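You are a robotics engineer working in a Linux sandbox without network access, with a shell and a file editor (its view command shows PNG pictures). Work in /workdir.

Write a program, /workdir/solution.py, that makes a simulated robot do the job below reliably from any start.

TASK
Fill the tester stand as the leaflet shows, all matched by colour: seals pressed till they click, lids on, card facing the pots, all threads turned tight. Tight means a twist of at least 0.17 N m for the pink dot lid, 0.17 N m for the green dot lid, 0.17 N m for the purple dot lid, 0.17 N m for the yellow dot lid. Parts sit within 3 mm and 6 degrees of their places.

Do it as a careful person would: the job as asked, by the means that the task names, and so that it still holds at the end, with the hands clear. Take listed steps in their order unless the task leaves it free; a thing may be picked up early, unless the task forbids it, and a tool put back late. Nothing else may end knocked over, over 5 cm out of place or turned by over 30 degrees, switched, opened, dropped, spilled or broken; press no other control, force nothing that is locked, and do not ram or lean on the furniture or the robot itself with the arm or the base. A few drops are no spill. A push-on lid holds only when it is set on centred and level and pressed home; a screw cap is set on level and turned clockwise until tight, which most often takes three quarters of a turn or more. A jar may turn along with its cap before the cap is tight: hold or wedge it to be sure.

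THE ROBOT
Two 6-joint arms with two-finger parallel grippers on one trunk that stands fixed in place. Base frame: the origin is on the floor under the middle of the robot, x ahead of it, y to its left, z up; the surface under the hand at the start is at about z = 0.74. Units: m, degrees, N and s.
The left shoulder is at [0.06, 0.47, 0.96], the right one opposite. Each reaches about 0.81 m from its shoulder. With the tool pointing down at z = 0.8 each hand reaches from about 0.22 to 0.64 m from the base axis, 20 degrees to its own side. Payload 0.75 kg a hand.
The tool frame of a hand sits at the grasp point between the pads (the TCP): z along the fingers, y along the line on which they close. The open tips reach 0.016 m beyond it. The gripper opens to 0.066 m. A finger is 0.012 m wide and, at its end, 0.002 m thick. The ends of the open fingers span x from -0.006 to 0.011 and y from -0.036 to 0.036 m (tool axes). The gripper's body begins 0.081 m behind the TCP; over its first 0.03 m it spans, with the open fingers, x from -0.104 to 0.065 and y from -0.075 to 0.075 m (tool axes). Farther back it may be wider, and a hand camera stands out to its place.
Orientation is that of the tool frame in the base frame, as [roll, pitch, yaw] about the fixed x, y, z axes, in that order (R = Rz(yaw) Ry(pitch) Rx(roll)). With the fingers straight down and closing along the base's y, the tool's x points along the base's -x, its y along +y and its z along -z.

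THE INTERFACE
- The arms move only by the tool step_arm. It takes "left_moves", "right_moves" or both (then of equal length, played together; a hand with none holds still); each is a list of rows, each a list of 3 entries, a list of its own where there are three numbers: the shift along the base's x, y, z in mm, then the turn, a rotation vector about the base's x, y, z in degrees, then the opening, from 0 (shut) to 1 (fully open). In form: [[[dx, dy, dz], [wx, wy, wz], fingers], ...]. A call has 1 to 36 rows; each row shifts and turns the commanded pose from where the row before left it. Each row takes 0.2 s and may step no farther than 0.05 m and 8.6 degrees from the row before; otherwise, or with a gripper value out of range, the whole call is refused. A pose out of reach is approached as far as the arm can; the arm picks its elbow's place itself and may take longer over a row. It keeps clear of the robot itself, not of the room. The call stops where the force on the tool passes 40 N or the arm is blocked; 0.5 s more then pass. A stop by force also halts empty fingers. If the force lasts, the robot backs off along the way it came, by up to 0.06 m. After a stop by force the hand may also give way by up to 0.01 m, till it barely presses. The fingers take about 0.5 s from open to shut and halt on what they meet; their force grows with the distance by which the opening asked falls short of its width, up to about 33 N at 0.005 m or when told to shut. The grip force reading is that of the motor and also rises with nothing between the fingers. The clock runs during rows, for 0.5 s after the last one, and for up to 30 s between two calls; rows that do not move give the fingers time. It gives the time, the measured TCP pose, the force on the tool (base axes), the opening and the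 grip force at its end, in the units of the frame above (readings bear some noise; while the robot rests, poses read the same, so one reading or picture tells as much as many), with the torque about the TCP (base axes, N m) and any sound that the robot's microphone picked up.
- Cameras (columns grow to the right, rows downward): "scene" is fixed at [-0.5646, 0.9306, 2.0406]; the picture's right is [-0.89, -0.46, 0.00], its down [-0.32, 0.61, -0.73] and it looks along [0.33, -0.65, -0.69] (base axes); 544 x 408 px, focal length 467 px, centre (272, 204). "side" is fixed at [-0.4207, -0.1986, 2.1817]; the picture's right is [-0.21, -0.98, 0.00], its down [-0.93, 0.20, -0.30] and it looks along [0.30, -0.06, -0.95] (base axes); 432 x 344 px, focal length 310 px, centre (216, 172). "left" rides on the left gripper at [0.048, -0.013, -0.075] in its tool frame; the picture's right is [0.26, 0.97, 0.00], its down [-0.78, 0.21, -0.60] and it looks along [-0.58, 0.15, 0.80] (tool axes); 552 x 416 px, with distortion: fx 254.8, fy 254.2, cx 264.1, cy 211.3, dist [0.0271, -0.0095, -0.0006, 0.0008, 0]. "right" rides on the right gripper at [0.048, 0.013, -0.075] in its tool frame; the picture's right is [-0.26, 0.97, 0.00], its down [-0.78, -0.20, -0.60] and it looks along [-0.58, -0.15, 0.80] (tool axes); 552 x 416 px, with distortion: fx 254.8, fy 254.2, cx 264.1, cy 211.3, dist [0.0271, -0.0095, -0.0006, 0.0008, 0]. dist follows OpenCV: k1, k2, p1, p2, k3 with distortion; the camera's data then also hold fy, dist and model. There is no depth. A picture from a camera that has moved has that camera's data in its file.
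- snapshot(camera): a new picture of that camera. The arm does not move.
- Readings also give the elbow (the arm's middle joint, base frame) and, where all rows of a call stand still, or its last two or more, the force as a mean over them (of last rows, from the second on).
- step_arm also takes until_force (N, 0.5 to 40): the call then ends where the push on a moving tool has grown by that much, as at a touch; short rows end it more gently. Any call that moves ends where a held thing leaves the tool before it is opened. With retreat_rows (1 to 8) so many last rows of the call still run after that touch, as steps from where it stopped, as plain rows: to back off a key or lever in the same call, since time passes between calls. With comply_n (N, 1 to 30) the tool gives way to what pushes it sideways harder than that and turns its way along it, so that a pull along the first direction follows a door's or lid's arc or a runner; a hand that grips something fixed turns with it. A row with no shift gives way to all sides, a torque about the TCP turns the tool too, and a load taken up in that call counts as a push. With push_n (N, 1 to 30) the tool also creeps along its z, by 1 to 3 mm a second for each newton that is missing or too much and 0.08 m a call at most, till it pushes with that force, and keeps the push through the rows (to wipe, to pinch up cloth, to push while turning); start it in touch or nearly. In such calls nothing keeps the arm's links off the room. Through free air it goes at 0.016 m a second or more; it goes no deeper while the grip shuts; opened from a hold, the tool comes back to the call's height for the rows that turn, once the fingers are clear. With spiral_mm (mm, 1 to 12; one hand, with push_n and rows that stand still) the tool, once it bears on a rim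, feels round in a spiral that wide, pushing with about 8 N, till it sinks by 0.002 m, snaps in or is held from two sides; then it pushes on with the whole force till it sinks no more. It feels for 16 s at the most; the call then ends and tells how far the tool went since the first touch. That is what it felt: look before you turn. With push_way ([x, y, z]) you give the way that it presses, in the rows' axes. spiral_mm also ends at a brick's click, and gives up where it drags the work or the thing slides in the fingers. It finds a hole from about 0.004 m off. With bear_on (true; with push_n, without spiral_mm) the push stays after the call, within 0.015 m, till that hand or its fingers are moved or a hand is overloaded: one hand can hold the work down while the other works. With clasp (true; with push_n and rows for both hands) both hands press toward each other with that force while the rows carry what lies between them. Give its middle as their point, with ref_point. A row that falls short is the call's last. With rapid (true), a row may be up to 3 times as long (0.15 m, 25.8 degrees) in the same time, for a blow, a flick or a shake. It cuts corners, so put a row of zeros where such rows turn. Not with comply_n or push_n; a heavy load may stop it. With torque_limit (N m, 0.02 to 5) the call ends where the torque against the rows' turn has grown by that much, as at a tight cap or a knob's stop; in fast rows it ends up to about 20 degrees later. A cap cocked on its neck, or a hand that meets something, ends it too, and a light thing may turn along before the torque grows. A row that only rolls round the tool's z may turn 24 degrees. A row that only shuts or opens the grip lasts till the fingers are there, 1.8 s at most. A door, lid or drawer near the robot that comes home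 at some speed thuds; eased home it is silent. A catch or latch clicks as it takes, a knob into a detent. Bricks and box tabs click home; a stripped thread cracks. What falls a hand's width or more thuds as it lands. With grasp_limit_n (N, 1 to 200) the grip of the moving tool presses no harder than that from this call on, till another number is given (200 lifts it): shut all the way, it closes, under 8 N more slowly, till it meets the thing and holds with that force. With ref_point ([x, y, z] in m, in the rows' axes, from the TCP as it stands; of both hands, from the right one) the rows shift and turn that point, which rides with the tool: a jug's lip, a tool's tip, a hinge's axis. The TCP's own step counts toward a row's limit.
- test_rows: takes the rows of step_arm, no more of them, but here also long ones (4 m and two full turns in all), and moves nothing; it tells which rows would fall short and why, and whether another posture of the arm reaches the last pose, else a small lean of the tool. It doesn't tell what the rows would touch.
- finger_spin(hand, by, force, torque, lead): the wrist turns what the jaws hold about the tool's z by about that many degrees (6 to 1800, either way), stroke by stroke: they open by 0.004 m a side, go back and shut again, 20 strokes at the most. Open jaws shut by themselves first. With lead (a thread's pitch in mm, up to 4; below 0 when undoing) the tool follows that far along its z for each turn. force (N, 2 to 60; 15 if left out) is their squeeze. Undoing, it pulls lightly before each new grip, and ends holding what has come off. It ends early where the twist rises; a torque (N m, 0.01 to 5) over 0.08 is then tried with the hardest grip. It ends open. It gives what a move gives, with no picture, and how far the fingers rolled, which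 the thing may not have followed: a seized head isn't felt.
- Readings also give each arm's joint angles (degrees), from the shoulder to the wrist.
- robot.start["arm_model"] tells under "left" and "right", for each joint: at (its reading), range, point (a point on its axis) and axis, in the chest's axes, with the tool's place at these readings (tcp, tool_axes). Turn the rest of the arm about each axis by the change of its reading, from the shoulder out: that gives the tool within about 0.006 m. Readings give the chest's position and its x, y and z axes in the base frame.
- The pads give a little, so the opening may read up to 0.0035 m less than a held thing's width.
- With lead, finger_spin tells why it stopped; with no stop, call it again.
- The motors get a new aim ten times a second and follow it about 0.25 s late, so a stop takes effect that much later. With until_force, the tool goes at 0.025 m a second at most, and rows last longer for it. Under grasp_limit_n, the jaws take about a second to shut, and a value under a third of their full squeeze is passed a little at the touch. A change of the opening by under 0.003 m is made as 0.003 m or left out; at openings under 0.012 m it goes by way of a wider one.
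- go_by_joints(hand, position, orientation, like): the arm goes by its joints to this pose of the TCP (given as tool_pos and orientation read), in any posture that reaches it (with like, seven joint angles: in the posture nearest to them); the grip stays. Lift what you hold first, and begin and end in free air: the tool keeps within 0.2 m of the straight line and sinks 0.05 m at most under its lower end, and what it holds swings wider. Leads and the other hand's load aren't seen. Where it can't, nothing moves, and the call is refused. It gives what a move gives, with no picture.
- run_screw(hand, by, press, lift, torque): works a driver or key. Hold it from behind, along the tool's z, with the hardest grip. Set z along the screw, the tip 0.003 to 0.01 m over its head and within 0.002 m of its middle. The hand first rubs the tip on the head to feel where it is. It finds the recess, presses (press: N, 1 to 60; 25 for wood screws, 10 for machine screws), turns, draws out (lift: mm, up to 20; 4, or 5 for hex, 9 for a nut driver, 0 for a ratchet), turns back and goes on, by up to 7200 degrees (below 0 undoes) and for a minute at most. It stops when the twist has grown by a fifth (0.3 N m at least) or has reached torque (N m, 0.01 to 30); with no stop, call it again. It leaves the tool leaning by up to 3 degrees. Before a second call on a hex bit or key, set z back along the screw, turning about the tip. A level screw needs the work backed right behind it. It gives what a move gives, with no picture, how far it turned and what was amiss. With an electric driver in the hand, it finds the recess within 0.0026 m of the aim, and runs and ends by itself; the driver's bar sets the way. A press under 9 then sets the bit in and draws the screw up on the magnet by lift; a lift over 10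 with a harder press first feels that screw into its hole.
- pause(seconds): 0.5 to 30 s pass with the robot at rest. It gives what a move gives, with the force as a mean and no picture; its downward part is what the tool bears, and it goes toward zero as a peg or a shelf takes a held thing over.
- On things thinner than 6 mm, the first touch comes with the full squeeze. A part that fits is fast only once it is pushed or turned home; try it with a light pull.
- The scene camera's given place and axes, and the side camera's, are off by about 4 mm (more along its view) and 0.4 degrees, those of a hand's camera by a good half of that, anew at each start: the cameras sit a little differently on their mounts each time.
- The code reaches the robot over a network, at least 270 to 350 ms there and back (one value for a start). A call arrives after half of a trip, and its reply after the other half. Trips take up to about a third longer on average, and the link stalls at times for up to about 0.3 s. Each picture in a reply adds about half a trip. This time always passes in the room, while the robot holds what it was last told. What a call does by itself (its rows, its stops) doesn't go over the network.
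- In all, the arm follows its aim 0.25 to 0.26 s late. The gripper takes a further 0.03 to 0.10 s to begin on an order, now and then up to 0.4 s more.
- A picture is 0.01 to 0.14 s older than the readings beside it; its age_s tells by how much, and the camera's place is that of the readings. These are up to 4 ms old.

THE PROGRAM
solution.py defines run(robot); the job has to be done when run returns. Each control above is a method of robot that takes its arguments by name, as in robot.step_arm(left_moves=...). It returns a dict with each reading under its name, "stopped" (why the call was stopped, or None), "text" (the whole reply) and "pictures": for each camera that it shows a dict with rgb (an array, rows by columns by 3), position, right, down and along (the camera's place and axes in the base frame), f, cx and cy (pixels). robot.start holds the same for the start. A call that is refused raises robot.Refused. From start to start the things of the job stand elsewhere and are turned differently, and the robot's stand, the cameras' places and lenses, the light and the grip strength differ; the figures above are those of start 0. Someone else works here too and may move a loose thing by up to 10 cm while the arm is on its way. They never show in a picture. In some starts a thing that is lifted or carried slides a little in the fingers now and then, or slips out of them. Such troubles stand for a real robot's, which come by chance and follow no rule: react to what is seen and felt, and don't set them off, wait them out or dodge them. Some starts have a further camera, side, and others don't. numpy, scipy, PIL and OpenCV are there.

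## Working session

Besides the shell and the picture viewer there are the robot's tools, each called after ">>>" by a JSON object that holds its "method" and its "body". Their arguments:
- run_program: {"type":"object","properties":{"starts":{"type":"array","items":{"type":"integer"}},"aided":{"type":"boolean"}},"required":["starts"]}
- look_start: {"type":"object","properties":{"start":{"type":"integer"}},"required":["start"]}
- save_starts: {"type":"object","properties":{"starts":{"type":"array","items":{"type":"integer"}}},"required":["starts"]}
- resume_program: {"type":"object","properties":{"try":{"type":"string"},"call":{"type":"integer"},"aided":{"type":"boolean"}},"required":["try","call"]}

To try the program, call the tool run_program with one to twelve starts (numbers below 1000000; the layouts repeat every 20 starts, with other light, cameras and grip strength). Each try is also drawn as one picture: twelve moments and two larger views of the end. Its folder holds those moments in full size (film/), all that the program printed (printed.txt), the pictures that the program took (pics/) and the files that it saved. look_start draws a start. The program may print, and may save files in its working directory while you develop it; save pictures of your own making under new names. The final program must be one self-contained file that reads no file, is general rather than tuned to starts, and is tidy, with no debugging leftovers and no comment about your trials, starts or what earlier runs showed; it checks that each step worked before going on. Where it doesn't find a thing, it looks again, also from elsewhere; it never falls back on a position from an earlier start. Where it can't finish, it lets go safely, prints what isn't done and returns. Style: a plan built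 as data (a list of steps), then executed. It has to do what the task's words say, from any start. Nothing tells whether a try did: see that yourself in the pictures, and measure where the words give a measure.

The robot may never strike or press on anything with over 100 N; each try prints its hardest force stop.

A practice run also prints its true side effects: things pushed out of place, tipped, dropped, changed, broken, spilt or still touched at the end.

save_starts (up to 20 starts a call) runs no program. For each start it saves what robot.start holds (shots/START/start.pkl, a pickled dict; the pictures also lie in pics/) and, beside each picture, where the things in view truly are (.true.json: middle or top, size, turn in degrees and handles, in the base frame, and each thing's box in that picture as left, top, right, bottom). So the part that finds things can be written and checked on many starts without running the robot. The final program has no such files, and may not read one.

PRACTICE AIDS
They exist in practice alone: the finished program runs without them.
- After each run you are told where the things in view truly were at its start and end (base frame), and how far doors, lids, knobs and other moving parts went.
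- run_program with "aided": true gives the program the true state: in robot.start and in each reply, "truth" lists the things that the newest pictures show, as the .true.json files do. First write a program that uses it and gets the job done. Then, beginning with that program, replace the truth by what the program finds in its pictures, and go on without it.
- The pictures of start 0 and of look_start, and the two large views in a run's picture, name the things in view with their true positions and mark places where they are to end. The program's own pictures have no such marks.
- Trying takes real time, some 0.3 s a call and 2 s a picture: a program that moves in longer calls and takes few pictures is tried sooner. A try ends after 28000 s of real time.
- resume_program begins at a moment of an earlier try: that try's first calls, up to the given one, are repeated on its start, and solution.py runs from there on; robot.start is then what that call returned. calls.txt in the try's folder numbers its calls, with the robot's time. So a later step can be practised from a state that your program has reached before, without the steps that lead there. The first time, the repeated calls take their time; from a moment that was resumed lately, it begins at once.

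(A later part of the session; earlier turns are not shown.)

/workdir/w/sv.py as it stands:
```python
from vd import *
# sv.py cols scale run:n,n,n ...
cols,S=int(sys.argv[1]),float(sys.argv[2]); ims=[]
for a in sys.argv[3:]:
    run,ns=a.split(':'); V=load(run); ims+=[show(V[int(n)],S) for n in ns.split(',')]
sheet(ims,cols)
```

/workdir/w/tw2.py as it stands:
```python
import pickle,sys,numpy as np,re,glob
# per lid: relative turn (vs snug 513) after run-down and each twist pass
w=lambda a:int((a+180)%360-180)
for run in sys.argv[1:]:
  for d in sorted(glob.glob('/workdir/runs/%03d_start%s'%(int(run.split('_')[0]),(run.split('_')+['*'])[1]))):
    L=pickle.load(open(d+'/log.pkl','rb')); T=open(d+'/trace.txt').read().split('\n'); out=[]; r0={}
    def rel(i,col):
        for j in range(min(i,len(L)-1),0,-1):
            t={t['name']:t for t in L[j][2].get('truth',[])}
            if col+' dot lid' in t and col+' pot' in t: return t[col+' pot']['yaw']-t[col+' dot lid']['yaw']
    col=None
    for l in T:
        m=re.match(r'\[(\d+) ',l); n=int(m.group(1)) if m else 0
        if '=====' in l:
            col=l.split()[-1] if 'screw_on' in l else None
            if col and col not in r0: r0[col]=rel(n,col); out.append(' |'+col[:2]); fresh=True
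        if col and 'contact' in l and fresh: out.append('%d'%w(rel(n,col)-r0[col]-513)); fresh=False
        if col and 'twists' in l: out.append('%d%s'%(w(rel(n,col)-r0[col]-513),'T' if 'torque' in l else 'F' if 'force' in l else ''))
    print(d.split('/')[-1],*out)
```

>>> {"method": "run_program", "body": {"starts": [100,102,105,106,107,109,110,111,112,117,118,119], "aided": true}}

```text
start 100: the program ran to its end; ended at 1080 s after 671 calls; force stops 4, the hardest at 47 N; side effects: none; picture: runs/036_start100/film.png
truly, at the start (base frame, m): tester stand middle [0.49, 0.049, 0.754], turned -119.0 degrees; pink pot middle [0.438, 0.367, 0.765], turned -90.0 degrees; green pot middle [0.354, 0.367, 0.765], turned -90.0 degrees; purple pot middle [0.461, 0.28, 0.765], turned -78.0 degrees; yellow pot middle [0.354, 0.283, 0.765], turned -90.0 degrees; header card middle [0.511, 0.325, 0.794], turned -90.0 degrees; pink seal middle [0.535, -0.211, 0.752], turned 87.0 degrees; pink dot lid middle [0.393, -0.288, 0.756], turned 87.0 degrees; green seal middle [0.329, -0.201, 0.752], turned 87.0 degrees; green dot lid middle [0.531, -0.295, 0.756], turned 87.0 degrees; purple seal middle [0.467, -0.208, 0.752], turned 87.0 degrees; purple dot lid middle [0.325, -0.285, 0.756], turned 87.0 degrees; yellow seal middle [0.398, -0.205, 0.752], turned 87.0 degrees; yellow dot lid middle [0.462, -0.292, 0.756], turned 87.0 degrees; lid tray middle [0.43, -0.248, 0.745], turned -93.0 degrees; pot tray middle [0.422, 0.325, 0.75], turned -90.0 degrees
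truly, at the end (base frame, m): tester stand middle [0.287, 0.022, 0.754], turned -88.0 degrees; pink pot middle [0.276, 0.132, 0.773], turned -171.0 degrees; green pot middle [0.278, 0.059, 0.773], turned -179.0 degrees; purple pot middle [0.281, -0.015, 0.773], turned -172.0 degrees; yellow pot middle [0.283, -0.088, 0.773], turned 171.0 degrees; header card middle [0.333, 0.025, 0.802], turned -88.0 degrees; pink dot lid middle [0.276, 0.132, 0.796], turned -131.0 degrees; green seal middle [0.278, 0.059, 0.796], turned -71.0 degrees; green dot lid middle [0.278, 0.059, 0.796], turned 141.0 degrees; purple seal middle [0.281, -0.015, 0.796], turned -46.0 degrees; purple dot lid middle [0.281, -0.015, 0.796], turned 137.0 degrees; yellow seal middle [0.283, -0.088, 0.796], turned -59.0 degrees; yellow dot lid middle [0.283, -0.088, 0.796], turned 148.0 degrees; pot tray middle [0.422, 0.325, 0.75], turned -90.0 degrees; lid tray middle [0.43, -0.248, 0.745], turned -93.0 degrees; microwave door middle [0.006, -0.686, 1.04], turned to 0.0 degrees (shut 0.0, open 100.0)
truly, parts that move: microwave door turns from 0 (shut) to 100 (open) degrees: 0 at the start, 0 to 0 on the way, 0 at the end
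671 pip[1,0,0] t0 grp[0,0,0] t0 pup[0,0,0] t0 yep[-1,0,0] t0 pis[1,0,36] t0 grs[0,0,36] t0 pus[0,0,36] t0 yes[-1,0,36] t0 pil[1,0,32] t0 grl[0,0,32] t0 pul[0,0,32] t0 yel[-1,0,32] t0 cac[-1,-1,0] t0

start 102: the program ran to its end; ended at 1347 s after 821 calls; force stops 6, the hardest at 45 N; side effects: none; picture: runs/036_start102/film.png
truly, at the start (base frame, m): tester stand middle [0.453, -0.019, 0.754], turned -17.0 degrees; pink pot middle [0.44, 0.351, 0.765], turned -87.0 degrees; green pot middle [0.356, 0.346, 0.765], turned -87.0 degrees; purple pot middle [0.445, 0.267, 0.765], turned -87.0 degrees; yellow pot middle [0.361, 0.262, 0.765], turned -87.0 degrees; header card middle [0.515, 0.313, 0.794], turned -87.0 degrees; pink seal middle [0.535, -0.188, 0.752], turned 90.0 degrees; pink dot lid middle [0.397, -0.272, 0.756], turned 90.0 degrees; green seal middle [0.328, -0.188, 0.752], turned 90.0 degrees; green dot lid middle [0.535, -0.272, 0.756], turned 90.0 degrees; purple seal middle [0.466, -0.188, 0.752], turned 90.0 degrees; purple dot lid middle [0.328, -0.272, 0.756], turned 90.0 degrees; yellow seal middle [0.397, -0.188, 0.752], turned 90.0 degrees; yellow dot lid middle [0.466, -0.272, 0.756], turned 90.0 degrees; lid tray middle [0.432, -0.23, 0.745], turned -90.0 degrees; pot tray middle [0.426, 0.308, 0.75], turned -87.0 degrees
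truly, at the end (base frame, m): tester stand middle [0.296, 0.032, 0.754], turned -92.0 degrees; pink pot middle [0.291, 0.142, 0.773], turned 147.0 degrees; green pot middle [0.29, 0.069, 0.773], turned 170.0 degrees; purple pot middle [0.286, -0.005, 0.773], turned -122.0 degrees; yellow pot middle [0.285, -0.08, 0.773], turned 174.0 degrees; header card middle [0.343, 0.032, 0.802], turned -92.0 degrees; pink seal middle [0.291, 0.142, 0.796], turned -27.0 degrees; pink dot lid middle [0.291, 0.142, 0.796], turned 177.0 degrees; green seal middle [0.29, 0.069, 0.796], turned -132.0 degrees; green dot lid middle [0.29, 0.069, 0.796], turned 116.0 degrees; purple seal middle [0.286, -0.005, 0.796], turned 5.0 degrees; purple dot lid middle [0.286, -0.005, 0.796], turned -179.0 degrees; yellow seal middle [0.285, -0.08, 0.796], turned -70.0 degrees; yellow dot lid middle [0.285, -0.08, 0.796], turned 131.0 degrees; pot tray middle [0.426, 0.308, 0.75], turned -87.0 degrees; lid tray middle [0.432, -0.23, 0.745], turned -90.0 degrees
truly, parts that move: microwave door turns from 0 (shut) to 100 (open) degrees: 0 at the start, 0 to 0 on the way, 0 at the end
821 pip[1,-1,0] t0 grp[0,0,0] t0 pup[0,-1,0] t0 yep[1,0,0] t0 pis[1,-1,36] t0 grs[0,0,36] t0 pus[0,-1,36] t0 yes[1,0,36] t0 pil[1,-1,32] t0 grl[0,0,32] t0 pul[0,-1,32] t0 yel[1,0,32] t0 cac[-2,0,0] t0

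start 105: the program ran to its end; ended at 581 s after 352 calls; force stops 0; side effects: none; picture: runs/036_start105/film.png
truly, at the start (base frame, m): tester stand middle [0.504, 0.085, 0.754], turned -159.0 degrees; pink pot middle [0.486, 0.349, 0.765], turned -90.0 degrees; green pot middle [0.402, 0.348, 0.765], turned -90.0 degrees; purple pot middle [0.486, 0.265, 0.765], turned -90.0 degrees; yellow pot middle [0.402, 0.264, 0.765], turned -90.0 degrees; header card middle [0.559, 0.307, 0.794], turned -90.0 degrees; pink seal middle [0.582, -0.178, 0.752], turned 91.0 degrees; pink dot lid middle [0.446, -0.264, 0.756], turned 91.0 degrees; green seal middle [0.375, -0.181, 0.752], turned 91.0 degrees; green dot lid middle [0.584, -0.262, 0.756], turned 91.0 degrees; purple seal middle [0.513, -0.179, 0.752], turned 91.0 degrees; purple dot lid middle [0.377, -0.265, 0.756], turned 91.0 degrees; yellow seal middle [0.444, -0.18, 0.752], turned 91.0 degrees; yellow dot lid middle [0.515, -0.263, 0.756], turned 91.0 degrees; lid tray middle [0.479, -0.221, 0.745], turned -89.0 degrees; pot tray middle [0.47, 0.307, 0.75], turned -90.0 degrees
truly, at the end (base frame, m): tester stand middle [0.337, 0.034, 0.754], turned -90.0 degrees; pink pot middle [0.329, 0.145, 0.773], turned -72.0 degrees; green pot middle [0.328, 0.071, 0.773], turned -69.0 degrees; purple pot middle [0.329, -0.002, 0.773], turned -59.0 degrees; yellow pot middle [0.329, -0.078, 0.773], turned -87.0 degrees; header card middle [0.559, 0.307, 0.794], turned -90.0 degrees; pink seal middle [0.329, 0.145, 0.796], turned 111.0 degrees; pink dot lid middle [0.448, -0.266, 0.756], turned 91.0 degrees; green seal middle [0.328, 0.071, 0.796], turned 57.0 degrees; green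 dot lid middle [0.584, -0.262, 0.756], turned 91.0 degrees; purple seal middle [0.329, -0.002, 0.796], turned 62.0 degrees; purple dot lid middle [0.377, -0.265, 0.756], turned 91.0 degrees; yellow seal middle [0.329, -0.078, 0.796], turned 50.0 degrees; yellow dot lid middle [0.515, -0.263, 0.756], turned 91.0 degrees; pot tray middle [0.47, 0.307, 0.75], turned -90.0 degrees; microwave door middle [0.056, -0.686, 1.04], turned to 0.0 degrees (shut 0.0, open 100.0)
truly, parts that move: microwave door turns from 0 (shut) to 100 (open) degrees: 0 at the start, 0 to 0 on the way, 0 at the end
NOT DONE ('set_on', 'lid', 'pink')
352 pip[0,-1,0] t0 grp[0,-2,0] t0 pup[-1,-1,0] t0 yep[1,-1,0] t0 pis[0,-1,36] t0 grs[0,-2,36] t0 pus[-1,-1,36] t0 yes[1,-1,36] t0 cac[-273,175,-8] t3

start 106: the program ran to its end; ended at 1234 s after 773 calls; force stops 7, the hardest at 48 N; side effects: none; picture: runs/036_start106/film.png
truly, at the start (base frame, m): tester stand middle [0.446, 0.054, 0.754], turned -180.0 degrees; pink pot middle [0.438, 0.367, 0.765], turned -90.0 degrees; green pot middle [0.354, 0.367, 0.765], turned -90.0 degrees; purple pot middle [0.438, 0.283, 0.765], turned -90.0 degrees; yellow pot middle [0.354, 0.283, 0.765], turned -90.0 degrees; header card middle [0.511, 0.325, 0.794], turned -90.0 degrees; pink seal middle [0.525, -0.161, 0.752], turned 107.0 degrees; pink dot lid middle [0.418, -0.282, 0.756], turned 107.0 degrees; green seal middle [0.327, -0.222, 0.752], turned 107.0 degrees; green dot lid middle [0.55, -0.241, 0.756], turned 107.0 degrees; purple seal middle [0.459, -0.181, 0.752], turned 107.0 degrees; purple dot lid middle [0.352, -0.302, 0.756], turned 107.0 degrees; yellow seal middle [0.393, -0.202, 0.752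], turned 107.0 degrees; yellow dot lid middle [0.484, -0.261, 0.756], turned 107.0 degrees; lid tray middle [0.438, -0.232, 0.745], turned -73.0 degrees; pot tray middle [0.422, 0.325, 0.75], turned -90.0 degrees
truly, at the end (base frame, m): tester stand middle [0.296, -0.005, 0.754], turned -91.0 degrees; pink pot middle [0.291, 0.105, 0.773], turned 173.0 degrees; green pot middle [0.289, 0.031, 0.773], turned 169.0 degrees; purple pot middle [0.288, -0.042, 0.773], turned -165.0 degrees; yellow pot middle [0.287, -0.115, 0.773], turned -80.0 degrees; header card middle [0.342, -0.005, 0.802], turned -91.0 degrees; pink dot lid middle [0.291, 0.105, 0.796], turned -174.0 degrees; green seal middle [0.289, 0.031, 0.796], turned -58.0 degrees; green dot lid middle [0.289, 0.031, 0.796], turned 148.0 degrees; purple seal middle [0.288, -0.042, 0.796], turned -31.0 degrees; purple dot lid middle [0.288, -0.042, 0.796], turned 159.0 degrees; yellow seal middle [0.287, -0.115, 0.796], turned 52.0 degrees; yellow dot lid middle [0.287, -0.115, 0.796], turned -100.0 degrees; pot tray middle [0.414, 0.325, 0.75], turned -90.0 degrees; lid tray middle [0.443, -0.239, 0.745], turned -71.0 degrees; microwave door middle [0.006, -0.686, 1.04], turned to 0.0 degrees (shut 0.0, open 100.0)
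truly, parts that move: microwave door turns from 0 (shut) to 100 (open) degrees: 0 at the start, 0 to 0 on the way, 0 at the end
773 pip[1,0,0] t0 grp[1,0,0] t0 pup[0,0,0] t0 yep[-1,0,0] t0 pis[1,0,36] t0 grs[1,0,36] t0 pus[0,0,36] t0 yes[-1,0,36] t0 pil[1,0,32] t0 grl[1,0,32] t0 pul[0,0,32] t0 yel[-1,0,32] t0 cac[-1,-1,0] t0

start 107: the program ran to its end; ended at 1133 s after 673 calls; force stops 0; side effects: none; picture: runs/036_start107/film.png
truly, at the start (base frame, m): tester stand middle [0.515, -0.027, 0.754], turned 180.0 degrees; pink pot middle [0.487, 0.262, 0.765], turned -90.0 degrees; green pot middle [0.403, 0.261, 0.765], turned -90.0 degrees; purple pot middle [0.487, 0.178, 0.765], turned -90.0 degrees; yellow pot middle [0.403, 0.177, 0.765], turned -90.0 degrees; header card middle [0.561, 0.22, 0.794], turned -90.0 degrees; pink seal middle [0.586, -0.265, 0.752], turned 91.0 degrees; pink dot lid middle [0.451, -0.352, 0.756], turned 91.0 degrees; green seal middle [0.38, -0.27, 0.752], turned 91.0 degrees; green dot lid middle [0.588, -0.349, 0.756], turned 91.0 degrees; purple seal middle [0.518, -0.267, 0.752], turned 91.0 degrees; purple dot lid middle [0.382, -0.354, 0.756], turned 91.0 degrees; yellow seal middle [0.449, -0.268, 0.752], turned 91.0 degrees; yellow dot lid middle [0.522, -0.333, 0.756], turned -96.0 degrees; lid tray middle [0.484, -0.309, 0.745], turned -89.0 degrees; pot tray middle [0.471, 0.22, 0.75], turned -90.0 degrees
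truly, at the end (base frame, m): tester stand middle [0.345, -0.04, 0.754], turned -89.0 degrees; pink pot middle [0.337, 0.07, 0.773], turned 170.0 degrees; green pot middle [0.338, -0.003, 0.773], turned -178.0 degrees; purple pot middle [0.338, -0.077, 0.773], turned 150.0 degrees; yellow pot middle [0.339, -0.151, 0.773], turned 173.0 degrees; header card middle [0.391, -0.039, 0.802], turned -89.0 degrees; pink seal middle [0.337, 0.07, 0.796], turned -31.0 degrees; pink dot lid middle [0.337, 0.07, 0.796], turned 151.0 degrees; green seal middle [0.338, -0.003, 0.796], turned -60.0 degrees; green dot lid middle [0.338, -0.003, 0.796], turned 145.0 degrees; purple seal middle [0.338, -0.077, 0.796], turned -63.0 degrees; purple dot lid middle [0.338, -0.077, 0.796], turned 119.0 degrees; yellow seal middle [0.339, -0.151, 0.796], turned -39.0 degrees; yellow dot lid middle [0.339, -0.151, 0.796], turned -24.0 degrees; lid tray middle [0.484, -0.309, 0.745], turned -89.0 degrees; pot tray middle [0.472, 0.22, 0.75], turned -90.0 degrees
673 pip[1,1,0] t0 grp[0,1,0] t0 pup[0,0,0] t0 yep[0,-1,0] t0 pis[1,1,36] t0 grs[0,1,36] t0 pus[0,0,36] t0 yes[0,-1,36] t0 pil[1,1,32] t0 grl[0,1,32] t0 pul[0,0,32] t0 yel[0,-1,32] t0 cac[0,-1,0] t0

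start 109: the program ran to its end; ended at 1112 s after 697 calls; force stops 1, the hardest at 42 N; side effects: none; picture: runs/036_start109/film.png
truly, at the start (base frame, m): tester stand middle [0.54, -0.005, 0.754], turned -89.0 degrees; pink pot middle [0.501, 0.324, 0.765], turned 75.0 degrees; green pot middle [0.404, 0.317, 0.765], turned -90.0 degrees; purple pot middle [0.499, 0.243, 0.765], turned -40.0 degrees; yellow pot middle [0.404, 0.233, 0.765], turned -90.0 degrees; header card middle [0.561, 0.275, 0.794], turned -90.0 degrees; pink seal middle [0.583, -0.241, 0.752], turned 90.0 degrees; pink dot lid middle [0.445, -0.325, 0.756], turned 90.0 degrees; green seal middle [0.376, -0.242, 0.752], turned 90.0 degrees; green dot lid middle [0.583, -0.325, 0.756], turned 90.0 degrees; purple seal middle [0.514, -0.241, 0.752], turned 90.0 degrees; purple dot lid middle [0.376, -0.326, 0.756], turned 90.0 degrees; yellow seal middle [0.443, -0.221, 0.752], turned -149.0 degrees; yellow dot lid middle [0.514, -0.325, 0.756], turned 90.0 degrees; lid tray middle [0.479, -0.283, 0.745], turned -90.0 degrees; pot tray middle [0.472, 0.275, 0.75], turned -90.0 degrees
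truly, at the end (base frame, m): tester stand middle [0.342, 0.001, 0.754], turned -90.0 degrees; pink pot middle [0.334, 0.112, 0.773], turned -35.0 degrees; green pot middle [0.334, 0.038, 0.773], turned 141.0 degrees; purple pot middle [0.334, -0.035, 0.773], turned -137.0 degrees; yellow pot middle [0.335, -0.109, 0.773], turned 53.0 degrees; header card middle [0.388, 0.003, 0.802], turned -90.0 degrees; pink seal middle [0.334, 0.112, 0.796], turned 1.0 degrees; pink dot lid middle [0.334, 0.112, 0.796], turned -169.0 degrees; green seal middle [0.334, 0.038, 0.796], turned -105.0 degrees; green dot lid middle [0.334, 0.038, 0.796], turned 100.0 degrees; purple seal middle [0.334, -0.035, 0.796], turned -57.0 degrees; purple dot lid middle [0.334, -0.035, 0.796], turned 136.0 degrees; yellow seal middle [0.335, -0.109, 0.796], turned 4.0 degrees; yellow dot lid middle [0.335, -0.109, 0.796], turned 78.0 degrees; lid tray middle [0.479, -0.283, 0.745], turned -90.0 degrees; pot tray middle [0.465, 0.275, 0.75], turned -90.0 degrees
truly, parts that move: microwave door turns from 0 (shut) to 100 (open) degrees: 0 at the start, 0 to 0 on the way, 0 at the end
697 pip[0,-1,0] t0 grp[0,-1,0] t0 pup[-1,-1,0] t0 yep[-1,0,0] t0 pis[0,-1,36] t0 grs[0,-1,36] t0 pus[-1,-1,36] t0 yes[-1,0,36] t0 pil[0,-1,32] t0 grl[0,-1,32] t0 pul[-1,-1,32] t0 yel[-1,0,32] t0 cac[-2,-1,0] t0

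start 110: the program ran to its end; ended at 1106 s after 691 calls; force stops 1, the hardest at 46 N; side effects: none; picture: runs/036_start110/film.png
truly, at the start (base frame, m): tester stand middle [0.427, 0.032, 0.754], turned -169.0 degrees; pink pot middle [0.384, 0.362, 0.765], turned -88.0 degrees; green pot middle [0.3, 0.359, 0.765], turned -88.0 degrees; purple pot middle [0.394, 0.289, 0.765], turned 165.0 degrees; yellow pot middle [0.303, 0.275, 0.765], turned -88.0 degrees; header card middle [0.459, 0.322, 0.794], turned -88.0 degrees; pink seal middle [0.485, -0.188, 0.752], turned 90.0 degrees; pink dot lid middle [0.347, -0.272, 0.756], turned 90.0 degrees; green seal middle [0.278, -0.188, 0.752], turned 90.0 degrees; green dot lid middle [0.485, -0.272, 0.756], turned 90.0 degrees; purple seal middle [0.416, -0.188, 0.752], turned 90.0 degrees; purple dot lid middle [0.278, -0.272, 0.756], turned 90.0 degrees; yellow seal middle [0.347, -0.188, 0.752], turned 90.0 degrees; yellow dot lid middle [0.416, -0.272, 0.756], turned 90.0 degrees; lid tray middle [0.382, -0.23, 0.745], turned -90.0 degrees; pot tray middle [0.369, 0.319, 0.75], turned -88.0 degrees
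truly, at the end (base frame, m): tester stand middle [0.281, 0.015, 0.754], turned -90.0 degrees; pink pot middle [0.273, 0.125, 0.773], turned 157.0 degrees; green pot middle [0.274, 0.051, 0.773], turned 140.0 degrees; purple pot middle [0.273, -0.022, 0.773], turned 45.0 degrees; yellow pot middle [0.273, -0.096, 0.773], turned 168.0 degrees; header card middle [0.328, 0.016, 0.802], turned -90.0 degrees; pink seal middle [0.273, 0.125, 0.796], turned -7.0 degrees; pink dot lid middle [0.273, 0.125, 0.796], turned 179.0 degrees; green seal middle [0.274, 0.051, 0.796], turned -120.0 degrees; green dot lid middle [0.274, 0.051, 0.796], turned 102.0 degrees; purple seal middle [0.273, -0.022, 0.796], turned -90.0 degrees; purple dot lid middle [0.273, -0.022, 0.796], turned 99.0 degrees; yellow seal middle [0.273, -0.096, 0.796], turned -73.0 degrees; yellow dot lid middle [0.273, -0.096, 0.796], turned 131.0 degrees; pot tray middle [0.37, 0.319, 0.75], turned -88.0 degrees; lid tray middle [0.384, -0.239, 0.745], turned -89.0 degrees
truly, parts that move: microwave door turns from 0 (shut) to 100 (open) degrees: 0 at the start, 0 to 0 on the way, 0 at the end
691 pip[1,-1,0] t0 grp[1,0,0] t0 pup[0,-1,0] t0 yep[0,-1,0] t0 pis[1,-1,36] t0 grs[1,0,36] t0 pus[0,-1,36] t0 yes[0,-1,36] t0 pil[1,-1,32] t0 grl[1,0,32] t0 pul[0,-1,32] t0 yel[0,-1,32] t0 cac[-1,0,0] t0

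start 111: the program ran to its end; ended at 1228 s after 744 calls; force stops 3, the hardest at 40 N; side effects: none; picture: runs/036_start111/film.png
truly, at the start (base frame, m): tester stand middle [0.422, -0.087, 0.754], turned -172.0 degrees; pink pot middle [0.39, 0.246, 0.765], turned -96.0 degrees; green pot middle [0.307, 0.255, 0.765], turned -96.0 degrees; purple pot middle [0.381, 0.163, 0.765], turned -96.0 degrees; yellow pot middle [0.298, 0.172, 0.765], turned -96.0 degrees; header card middle [0.459, 0.197, 0.794], turned -96.0 degrees; pink seal middle [0.483, -0.3, 0.752], turned 92.0 degrees; pink dot lid middle [0.347, -0.388, 0.756], turned 92.0 degrees; green seal middle [0.276, -0.306, 0.752], turned 92.0 degrees; green dot lid middle [0.485, -0.384, 0.756], turned 92.0 degrees; purple seal middle [0.414, -0.302, 0.752], turned 92.0 degrees; purple dot lid middle [0.278, -0.39, 0.756], turned 92.0 degrees; yellow seal middle [0.345, -0.304, 0.752], turned 92.0 degrees; yellow dot lid middle [0.416, -0.386, 0.756], turned 92.0 degrees; lid tray middle [0.381, -0.345, 0.745], turned -88.0 degrees; pot tray middle [0.37, 0.206, 0.75], turned -96.0 degrees
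truly, at the end (base frame, m): tester stand middle [0.29, -0.069, 0.754], turned -93.0 degrees; pink pot middle [0.288, 0.042, 0.773], turned 173.0 degrees; green pot middle [0.284, -0.03, 0.773], turned -156.0 degrees; purple pot middle [0.281, -0.104, 0.773], turned 115.0 degrees; yellow pot middle [0.276, -0.178, 0.773], turned 41.0 degrees; header card middle [0.336, -0.07, 0.802], turned -93.0 degrees; pink dot lid middle [0.288, 0.042, 0.796], turned 137.0 degrees; green seal middle [0.284, -0.03, 0.796], turned -51.0 degrees; green dot lid middle [0.284, -0.03, 0.796], turned 157.0 degrees; purple seal middle [0.281, -0.104, 0.796], turned -88.0 degrees; purple dot lid middle [0.281, -0.104, 0.796], turned 107.0 degrees; yellow seal middle [0.276, -0.178, 0.796], turned -93.0 degrees; yellow dot lid middle [0.276, -0.178, 0.796], turned 99.0 degrees; lid tray middle [0.381, -0.345, 0.745], turned -88.0 degrees; pot tray middle [0.366, 0.206, 0.75], turned -96.0 degrees
744 pip[0,0,0] t0 grp[-2,-1,0] t0 pup[-2,0,0] t0 yep[-1,-1,0] t0 pis[0,0,36] t0 grs[-2,-1,36] t0 pus[-2,0,36] t0 yes[-1,-1,36] t0 pil[0,0,32] t0 grl[-2,-1,32] t0 pul[-2,0,32] t0 yel[-1,-1,32] t0 cac[-1,-1,0] t0

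start 112: the program ran to its end; ended at 1519 s after 900 calls; force stops 2, the hardest at 40 N; side effects: none; picture: runs/036_start112/film.png
truly, at the start (base frame, m): tester stand middle [0.557, -0.021, 0.754], turned -90.0 degrees; pink pot middle [0.536, 0.307, 0.765], turned -91.0 degrees; green pot middle [0.452, 0.308, 0.765], turned -91.0 degrees; purple pot middle [0.553, 0.225, 0.765], turned 133.0 degrees; yellow pot middle [0.45, 0.224, 0.765], turned -91.0 degrees; header card middle [0.608, 0.263, 0.794], turned -91.0 degrees; pink seal middle [0.638, -0.265, 0.752], turned 86.0 degrees; pink dot lid middle [0.494, -0.338, 0.756], turned 86.0 degrees; green seal middle [0.431, -0.249, 0.752], turned 86.0 degrees; green dot lid middle [0.631, -0.349, 0.756], turned 86.0 degrees; purple seal middle [0.569, -0.26, 0.752], turned 86.0 degrees; purple dot lid middle [0.425, -0.333, 0.756], turned 86.0 degrees; yellow seal middle [0.5, -0.255, 0.752], turned 86.0 degrees; yellow dot lid middle [0.563, -0.344, 0.756], turned 86.0 degrees; lid tray middle [0.531, -0.299, 0.745], turned -94.0 degrees; pot tray middle [0.519, 0.265, 0.75], turned -91.0 degrees
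truly, at the end (base frame, m): tester stand middle [0.398, 0.011, 0.754], turned -88.0 degrees; pink pot middle [0.387, 0.122, 0.773], turned -27.0 degrees; green pot middle [0.39, 0.048, 0.773], turned -179.0 degrees; purple pot middle [0.392, -0.025, 0.773], turned 102.0 degrees; yellow pot middle [0.395, -0.099, 0.773], turned 78.0 degrees; header card middle [0.445, 0.014, 0.802], turned -88.0 degrees; pink seal middle [0.387, 0.122, 0.796], turned 172.0 degrees; pink dot lid middle [0.387, 0.122, 0.796], turned -1.0 degrees; green seal middle [0.39, 0.048, 0.796], turned 6.0 degrees; green dot lid middle [0.39, 0.048, 0.796], turned -150.0 degrees; purple seal middle [0.392, -0.025, 0.796], turned 15.0 degrees; purple dot lid middle [0.392, -0.025, 0.796], turned -161.0 degrees; yellow seal middle [0.395, -0.099, 0.796], turned -84.0 degrees; yellow dot lid middle [0.395, -0.099, 0.796], turned 122.0 degrees; microwave door middle [0.106, -0.736, 1.04], turned to 0.0 degrees (shut 0.0, open 100.0); lid tray middle [0.531, -0.299, 0.745], turned -94.0 degrees
truly, parts that move: microwave door turns from 0 (shut) to 100 (open) degrees: 0 at the start, 0 to 0 on the way, 0 at the end
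900 pip[0,0,0] t0 grp[0,1,0] t0 pup[-1,0,0] t0 yep[-1,1,0] t0 pis[0,0,36] t0 grs[0,1,36] t0 pus[-1,0,36] t0 yes[-1,1,36] t0 pil[0,0,32] t0 grl[0,1,32] t0 pul[-1,0,32] t0 yel[-1,1,32] t0 cac[-1,0,0] t0

start 117: the program ran to its end; ended at 1422 s after 845 calls; force stops 2, the hardest at 41 N; side effects: none; picture: runs/036_start117/film.png
truly, at the start (base frame, m): tester stand middle [0.602, 0.046, 0.754], turned -89.0 degrees; pink pot middle [0.537, 0.352, 0.765], turned -91.0 degrees; green pot middle [0.453, 0.354, 0.765], turned -91.0 degrees; purple pot middle [0.557, 0.264, 0.765], turned -136.0 degrees; yellow pot middle [0.452, 0.27, 0.765], turned -91.0 degrees; header card middle [0.61, 0.309, 0.794], turned -91.0 degrees; pink seal middle [0.637, -0.182, 0.752], turned 87.0 degrees; pink dot lid middle [0.495, -0.26, 0.756], turned 87.0 degrees; green seal middle [0.43, -0.173, 0.752], turned 87.0 degrees; green dot lid middle [0.633, -0.266, 0.756], turned 87.0 degrees; purple seal middle [0.568, -0.179, 0.752], turned 87.0 degrees; purple dot lid middle [0.426, -0.257, 0.756], turned 87.0 degrees; yellow seal middle [0.499, -0.176, 0.752], turned 87.0 degrees; yellow dot lid middle [0.564, -0.263, 0.756], turned 87.0 degrees; lid tray middle [0.531, -0.22, 0.745], turned -93.0 degrees; pot tray middle [0.521, 0.31, 0.75], turned -91.0 degrees
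truly, at the end (base frame, m): tester stand middle [0.39, 0.043, 0.754], turned -91.0 degrees; pink pot middle [0.385, 0.155, 0.773], turned 170.0 degrees; green pot middle [0.384, 0.081, 0.773], turned 131.0 degrees; purple pot middle [0.383, 0.006, 0.773], turned 98.0 degrees; yellow pot middle [0.379, -0.068, 0.773], turned 171.0 degrees; header card middle [0.436, 0.043, 0.802], turned -91.0 degrees; pink seal middle [0.385, 0.155, 0.796], turned 2.0 degrees; pink dot lid middle [0.385, 0.155, 0.796], turned -142.0 degrees; green dot lid middle [0.384, 0.081, 0.796], turned 128.0 degrees; purple seal middle [0.383, 0.006, 0.796], turned -82.0 degrees; purple dot lid middle [0.383, 0.006, 0.796], turned 83.0 degrees; yellow seal middle [0.379, -0.068, 0.796], turned -42.0 degrees; yellow dot lid middle [0.379, -0.068, 0.796], turned 155.0 degrees; microwave door middle [0.106, -0.686, 1.04], turned to 0.0 degrees (shut 0.0, open 100.0); pot tray middle [0.517, 0.309, 0.75], turned -90.0 degrees; lid tray middle [0.531, -0.22, 0.745], turned -93.0 degrees
truly, parts that move: microwave door turns from 0 (shut) to 100 (open) degrees: 0 at the start, 0 to 0 on the way, 0 at the end
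845 pip[-1,0,0] t0 grp[-1,1,0] t0 pup[0,1,0] t0 yep[0,-2,0] t0 pis[-1,0,36] t0 grs[-1,1,36] t0 pus[0,1,36] t0 yes[0,-2,36] t0 pil[-1,0,32] t0 grl[-1,1,32] t0 pul[0,1,32] t0 yel[0,-2,32] t0 cac[-1,-1,0] t0

start 118: the program ran to its end; ended at 1526 s after 882 calls; force stops 7, the hardest at 49 N; side effects: none; picture: runs/036_start118/film.png
truly, at the start (base frame, m): tester stand middle [0.453, -0.071, 0.754], turned 176.0 degrees; pink pot middle [0.439, 0.256, 0.765], turned -94.0 degrees; green pot middle [0.356, 0.262, 0.765], turned -94.0 degrees; purple pot middle [0.433, 0.172, 0.765], turned -94.0 degrees; yellow pot middle [0.35, 0.178, 0.765], turned -94.0 degrees; header card middle [0.509, 0.209, 0.794], turned -94.0 degrees; pink seal middle [0.535, -0.288, 0.752], turned 90.0 degrees; pink dot lid middle [0.397, -0.372, 0.756], turned 90.0 degrees; green seal middle [0.328, -0.288, 0.752], turned 90.0 degrees; green dot lid middle [0.535, -0.372, 0.756], turned 90.0 degrees; purple seal middle [0.466, -0.288, 0.752], turned 90.0 degrees; purple dot lid middle [0.328, -0.372, 0.756], turned 90.0 degrees; yellow seal middle [0.397, -0.288, 0.752], turned 90.0 degrees; yellow dot lid middle [0.466, -0.372, 0.756], turned 90.0 degrees; lid tray middle [0.432, -0.33, 0.745], turned -90.0 degrees; pot tray middle [0.42, 0.215, 0.75], turned -94.0 degrees
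truly, at the end (base frame, m): tester stand middle [0.284, -0.026, 0.754], turned -91.0 degrees; pink pot middle [0.279, 0.084, 0.773], turned 160.0 degrees; green pot middle [0.278, 0.011, 0.773], turned 128.0 degrees; purple pot middle [0.276, -0.063, 0.773], turned -180.0 degrees; header card middle [0.33, -0.026, 0.802], turned -91.0 degrees; pink seal middle [0.279, 0.084, 0.796], turned -4.0 degrees; pink dot lid middle [0.279, 0.084, 0.796], turned 134.0 degrees; green seal middle [0.278, 0.011, 0.796], turned -109.0 degrees; green dot lid middle [0.278, 0.011, 0.796], turned 89.0 degrees; purple seal middle [0.276, -0.063, 0.796], turned -45.0 degrees; purple dot lid middle [0.276, -0.063, 0.796], turned 142.0 degrees; yellow seal middle [0.275, -0.136, 0.796], turned 72.0 degrees; yellow dot lid middle [0.275, -0.136, 0.796], turned -78.0 degrees; lid tray middle [0.432, -0.33, 0.745], turned -90.0 degrees; pot tray middle [0.414, 0.218, 0.75], turned -94.0 degrees
882 pip[1,0,0] t0 grp[0,1,0] t0 pup[0,0,0] t0 yep[-1,0,0] t0 pis[1,0,36] t0 grs[0,1,36] t0 pus[0,0,36] t0 yes[-1,0,36] t0 pil[1,0,32] t0 grl[0,1,32] t0 pul[0,0,32] t0 yel[-1,0,32] t0 cac[-1,-1,0] t0

start 119: the program ran to its end; ended at 1507 s after 859 calls; force stops 9, the hardest at 49 N; side effects: none; picture: runs/036_start119/film.png
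truly, at the start (base frame, m): tester stand middle [0.515, 0.033, 0.754], turned -83.0 degrees; pink pot middle [0.437, 0.353, 0.765], turned -89.0 degrees; green pot middle [0.353, 0.351, 0.765], turned -89.0 degrees; purple pot middle [0.439, 0.269, 0.765], turned -89.0 degrees; yellow pot middle [0.355, 0.267, 0.765], turned -89.0 degrees; header card middle [0.511, 0.313, 0.794], turned -89.0 degrees; pink seal middle [0.535, -0.188, 0.752], turned 90.0 degrees; pink dot lid middle [0.398, -0.272, 0.756], turned 90.0 degrees; green seal middle [0.328, -0.188, 0.752], turned 90.0 degrees; green dot lid middle [0.535, -0.272, 0.756], turned 90.0 degrees; purple seal middle [0.472, -0.21, 0.752], turned -175.0 degrees; purple dot lid middle [0.329, -0.272, 0.756], turned 90.0 degrees; yellow seal middle [0.397, -0.188, 0.752], turned 90.0 degrees; yellow dot lid middle [0.467, -0.272, 0.756], turned 90.0 degrees; lid tray middle [0.432, -0.23, 0.745], turned -90.0 degrees; pot tray middle [0.422, 0.311, 0.75], turned -89.0 degrees
truly, at the end (base frame, m): tester stand middle [0.297, 0.032, 0.754], turned -88.0 degrees; pink pot middle [0.285, 0.142, 0.773], turned 51.0 degrees; green pot middle [0.288, 0.068, 0.773], turned -169.0 degrees; purple pot middle [0.29, -0.005, 0.773], turned -67.0 degrees; yellow pot middle [0.293, -0.079, 0.773], turned 167.0 degrees; header card middle [0.342, 0.035, 0.802], turned -88.0 degrees; pink seal middle [0.285, 0.142, 0.796], turned -120.0 degrees; pink dot lid middle [0.285, 0.142, 0.796], turned 79.0 degrees; green seal middle [0.288, 0.068, 0.796], turned -101.0 degrees; green dot lid middle [0.288, 0.068, 0.796], turned 152.0 degrees; purple seal middle [0.29, -0.005, 0.796], turned 148.0 degrees; purple dot lid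 middle [0.29, -0.005, 0.796], turned -122.0 degrees; yellow seal middle [0.293, -0.079, 0.796], turned -65.0 degrees; yellow dot lid middle [0.293, -0.079, 0.796], turned 131.0 degrees; pot tray middle [0.42, 0.311, 0.75], turned -89.0 degrees; lid tray middle [0.432, -0.23, 0.745], turned -90.0 degrees
truly, parts that move: microwave door turns from 0 (shut) to 100 (open) degrees: 0 at the start, 0 to 0 on the way, 0 at the end
859 pip[1,-1,0] t0 grp[1,0,0] t0 pup[0,-1,0] t0 yep[0,0,0] t0 pis[1,-1,36] t0 grs[1,0,36] t0 pus[0,-1,36] t0 yes[0,0,36] t0 pil[1,-1,32] t0 grl[1,0,32] t0 pul[0,-1,32] t0 yel[0,0,32] t0 cac[-1,-2,0] t0
```

```bash
cd /workdir/runs; for d in 036_*; do echo "## $d"; grep -E "TROUBLE|out of reach|left the tool|Trace" $d/trace.txt | cut -c1-130 | head -14; done; cd ../w; python tw2.py 36 | cut -c1-260
```

```text
## 036_start100
## 036_start102
[441 702s]   >> right hand out of reach, approached as far as the arm can: row 1 (row 1: the arm is stretched; short by 0.014 m an
## 036_start105
[236 379s] TROUBLE the purple seal is not where it was
[320 508s] TROUBLE the stand is not where it was
[325 519s] TROUBLE the stand is not where it was
[330 530s] TROUBLE the stand is not where it was
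[335 541s] TROUBLE the stand is not where it was
[340 552s] TROUBLE the stand is not where it was
[345 563s] TROUBLE the stand is not where it was
## 036_start106
## 036_start107
[38 57s]   >> right hand out of reach, approached as far as the arm can: row 1 (row 1: joint 2 at its end (1 is at the shoulder); 
[40 60s]   >> right hand out of reach, approached as far as the arm can: row 1 (row 1: joint 2 at its end (1 is at the shoulder); 
[165 275s] TROUBLE the pink seal is not where it was
[246 408s] TROUBLE the purple seal is not where it was
[404 668s] TROUBLE the green lid is not where it was
## 036_start109
[31 47s] TROUBLE the stand is not where it was
## 036_start110
## 036_start111
[198 318s]   >> stopped in row 8 (right hand): the held thing left the tool; the commanded pose is now the measured one
[198 318s] TROUBLE the right hand was stopped in row 8 (right hand): the held thing left the tool; the commanded pose is now the m
## 036_start112
## 036_start117
## 036_start118
[727 1261s] TROUBLE the yellow lid is not tight
## 036_start119
[145 251s] TROUBLE the fingers closed on the wrong width
[150 259s] TROUBLE the pink seal is not where it was
036_start100  |pi 7 17F 23T  |gr 5 24F 27T  |pu 6 8F 16T  |ye 4 20F 20T
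036_start102  |pi 6 25F 28T  |gr 3 26F 26T  |pu 5 16F 17 18F 21 22F 22T  |ye 5 15F 17T
036_start105
036_start106  |pi 6 27 26T  |gr 4 19 22T  |pu 9 13F 15T  |ye 6 13F 13F 14F 14F 16F 16 15F 17T
036_start107  |pi 8 28 27T  |gr 7 22 21T  |pu 4 27 27T  |ye 3 18 22T
036_start109  |pi 7 26 26T  |gr 7 27 28T  |pu 6 27F 27T  |ye 4 27 27T
036_start110  |pi 8 31 31T  |gr 4 27 27T  |pu 6 27 27T  |ye 4 17F 21T
036_start111  |pi 3 6F 17F 26 26T  |gr 3 21F 25T  |pu 4 21 25T  |ye 3 23 25T
036_start112  |pi 4 27 26F 27 27 27 27T  |gr 5 11F 22T  |pu 6 27 27 26 27 27 26 27 26T  |ye 5 27 27T
036_start117  |pi 5 26 27T  |gr 4 28 27 27 28F 28 28 28 27T  |pu 5 20 22T  |ye 9 18F 21T
036_start118  |pi 6 27F 27T  |gr 3 27 27T  |pu 6 8F 19T  |ye 8 12 13 13F 14 15F 15 15F 16F 16F 16T
036_start119  |pi 5 27 27F 27F 27T  |gr 5 20F 25T  |pu 6 12F 12F 14F 13 13F 14T  |ye 6 21F 20 22F 22T
```

```bash
cd /workdir/w; cat tw2.py; awk -F'[][ ]' '$2>=305' /workdir/runs/036_start105/trace.txt | grep -vE "find|settled" | cut -c1-170 | head -50
```

```text
import pickle,sys,numpy as np,re,glob
# per lid: relative turn (vs snug 513) after run-down and each twist pass
w=lambda a:int((a+180)%360-180)
for run in sys.argv[1:]:
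  for d in sorted(glob.glob('/workdir/runs/%03d_start%s'%(int(run.split('_')[0]),(run.split('_')+['*'])[1]))):
    L=pickle.load(open(d+'/log.pkl','rb')); T=open(d+'/trace.txt').read().split('\n'); out=[]; r0={}
    def rel(i,col):
        for j in range(min(i,len(L)-1),0,-1):
            t={t['name']:t for t in L[j][2].get('truth',[])}
            if col+' dot lid' in t and col+' pot' in t: return t[col+' pot']['yaw']-t[col+' dot lid']['yaw']
    col=None
    for l in T:
        m=re.match(r'\[(\d+) ',l); n=int(m.group(1)) if m else 0
        if '=====' in l:
            col=l.split()[-1] if 'screw_on' in l else None
            if col and col not in r0: r0[col]=rel(n,col); out.append(' |'+col[:2]); fresh=True
        if col and 'contact' in l and fresh: out.append('%d'%w(rel(n,col)-r0[col]-513)); fresh=False
        if col and 'twists' in l: out.append('%d%s'%(w(rel(n,col)-r0[col]-513),'T' if 'torque' in l else 'F' if 'force' in l else ''))
    print(d.split('/')[-1],*out)
[306 484s]   r see pink lid [1.0] d[14.4,-15.7,4.7] tilt0.0 err[11.2,-11.2,2.2]
[308 486s]   r see pink lid [1.0] d[0.4,1.8,0.0] tilt0.0 err[11.6,-9.4,2.2]
[308 486s]   q [ 14.  21. 118.  50.  30. -86.] right lean[-5.4  2.7  0.1] roll-1.3 rise-1.9
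[314 494s]   r see pink lid [0.99] d[-1.2,-1.7,2.1] tilt2.3 err[9.8,-10.2,3.6]
[314 494s]   held [10.8,0.2,18.8] w 0.0485
[318 503s]   r see stand [0.51] NO
[318 503s]   r see pink lid [0.99] d[-1.0,-0.9,0.4] tilt0.8 err[1.7,-5.3,-2.0]
[318 503s]   held [11.8,0.1,17.8] w 0.0485
[320 508s]   r see stand [0.85] d[-11.0,-3.7,-2.2] tilt1.5 err[-9.8,-6.0,-2.2] yaw-0.2
[320 508s] TROUBLE the stand is not where it was
[320 508s] ===== 14 set_on lid pink
[323 514s]   r see stand [0.51] NO
[323 514s]   r see pink lid [0.98] d[-0.0,-0.1,0.0] tilt0.4 err[1.9,-5.8,-1.8]
[323 514s]   held [11.9,0.0,17.8] w 0.0485
[325 519s]   r see stand [0.84] d[0.2,2.2,-0.3] tilt0.8 err[-5.8,1.8,-0.3] yaw-0.2
[325 519s] TROUBLE the stand is not where it was
[325 519s] ===== 14 set_on lid pink
[328 525s]   r see stand [0.51] NO
[328 525s]   r see pink lid [0.98] d[-0.0,-0.1,0.1] tilt0.3 err[2.4,-5.0,-0.4]
[328 525s]   held [11.9,0.0,17.6] w 0.0485
[330 530s]   r see stand [0.86] d[0.2,-2.4,-0.4] tilt0.2 err[-2.0,0.4,-0.4] yaw0.1
[330 530s] TROUBLE the stand is not where it was
[330 530s] ===== 14 set_on lid pink
[333 536s]   r see stand [0.51] NO
[333 536s]   r see pink lid [0.98] d[0.0,-0.0,-0.0] tilt0.1 err[1.5,-5.2,-1.0]
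[333 536s]   held [11.9,-0.0,17.6] w 0.0485
[335 541s]   r see stand [0.83] d[-1.1,0.9,-0.5] tilt0.3 err[-3.4,2.1,-0.5] yaw0.1
[335 541s] TROUBLE the stand is not where it was
[335 541s] ===== 14 set_on lid pink
[338 547s]   r see stand [0.53] NO
[338 547s]   r see pink lid [0.98] d[-0.0,0.0,0.1] tilt0.2 err[2.9,-5.0,0.1]
[338 547s]   held [11.9,-0.0,17.5] w 0.0485
[340 552s]   r see stand [0.82] d[-0.5,-0.4,0.2] tilt0.1 err[-2.7,2.0,0.2] yaw0.2
[340 552s] TROUBLE the stand is not where it was
[340 552s] ===== 14 set_on lid pink
[343 558s]   r see stand [0.51] NO
[343 558s]   r see pink lid [0.98] d[-0.0,-0.0,0.0] tilt0.2 err[2.9,-6.4,-0.4]
[343 558s]   held [11.9,-0.0,17.5] w 0.0485
[345 563s]   r see stand [0.78] d[0.7,1.8,0.8] tilt0.2 err[-1.9,3.6,0.8] yaw0.1
[345 563s] TROUBLE the stand is not where it was
[350 576s]   z 0.7695
[352 581s] pip[0,-1,0] t0 grp[0,-2,0] t0 pup[-1,-1,0] t0 yep[1,-1,0] t0 pis[0,-1,36] t0 grs[0,-2,36] t0 pus[-1,-1,36] t0 yes[1,-1,36] t0 cac[-273,175,-8] t3
```

```bash
cd /workdir/w; python sv.py 2 1.3 36_105:318,338; cat tq2.py | head -30; cat rd.py
```

```text
import pickle,sys,numpy as np,re,glob
from scipy.spatial.transform import Rotation
w=lambda a:int((a+180)%360-180)
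for run in sys.argv[1:]:
  for d in sorted(glob.glob('/workdir/runs/%03d_start%s'%(int(run.split('_')[0]),(run.split('_')+['*'])[1]))):
    L=pickle.load(open(d+'/log.pkl','rb')); T=open(d+'/trace.txt').read().split('\n'); r0={}; cnt={}
    def rel(i,col):
        for j in range(min(i,len(L)-1),0,-1):
            t={t['name']:t for t in L[j][2].get('truth',[])}
            if col+' dot lid' in t and col+' pot' in t: return t[col+' pot']['yaw']-t[col+' dot lid']['yaw']
    col=None
    for l in T:
        m=re.match(r'\[(\d+) ',l); n=int(m.group(1)) if m else 0
        if '=====' in l:
            col=l.split()[-1] if 'screw_on' in l else None
            if col and col not in r0: r0[col]=rel(n,col)
        if col and 'contact' in l: c=n
        if col and 'twists' in l:
            cnt[col]=cnt.get(col,0)+1
            if cnt[col]>3: continue
            h=max(('left','right'),key=lambda h:np.linalg.norm(L[c+1][2][h+'_wrist_force']))
            def tz(i):
                r=L[i][2]; return np.array(r[h+'_torque'])@Rotation.from_euler('xyz',r[h+'_orientation'],degrees=True).as_matrix()[:,2]
            idx=[i for i in range(c,n) if L[i][0]=='step_arm'][:-1]
            print(d[-8:],col[:2],h[0],'rel',w(rel(n,col)-r0[col]-513),'T' if 'torque' in l else 'F' if 'force' in l else '-',' '.join('%d'%round(-100*tz(i)) for i in idx),'| F',' '.join('%d'%np.linalg.norm(L[i][2][h+'_wrist_force']) for i in idx[1:-1]))
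import pickle,sys,numpy as np,re
run=sys.argv[1]; d='/workdir/runs/%03d_start%s'%(int(run.split('_')[0]),run.split('_')[1]); h=sys.argv[2]; col=sys.argv[3]; a,b=int(sys.argv[4]),int(sys.argv[5]); L=pickle.load(open(d+'/log.pkl','rb'))
for i in range(a,b+1):
    n,k,r=L[i]
    if h+'_tool_pos' not in r: continue
    t={t['name']:t for t in r.get('truth',[])}; l=t.get(col+' dot lid'); p=t.get(col+' pot'); s=t.get('tester stand')
    print(i,str(np.round(np.array(r[h+'_tool_pos'])*1e3,1).tolist()).replace(' ',''),'q5 %d'%r[h+'_joint angles'][6],'w%.1f'%(r[h+'_gripper_width']*1e3),'Fz %d'%r[h+'_wrist_force'][2],'T',r[h+'_torque'][2],
      'lid',l and (str(np.round(np.array(l['centre'])*1e3).astype(int).tolist()).replace(' ',''),int(l['yaw']),int(l['tilt'])),'pot',p and (str(np.round(np.array(p['centre'])*1e3).astype(int).tolist()).replace(' ',''),int(p['yaw']),int(p['tilt'])),'st',s and int(s['yaw']),r.get('heard') or '')
```

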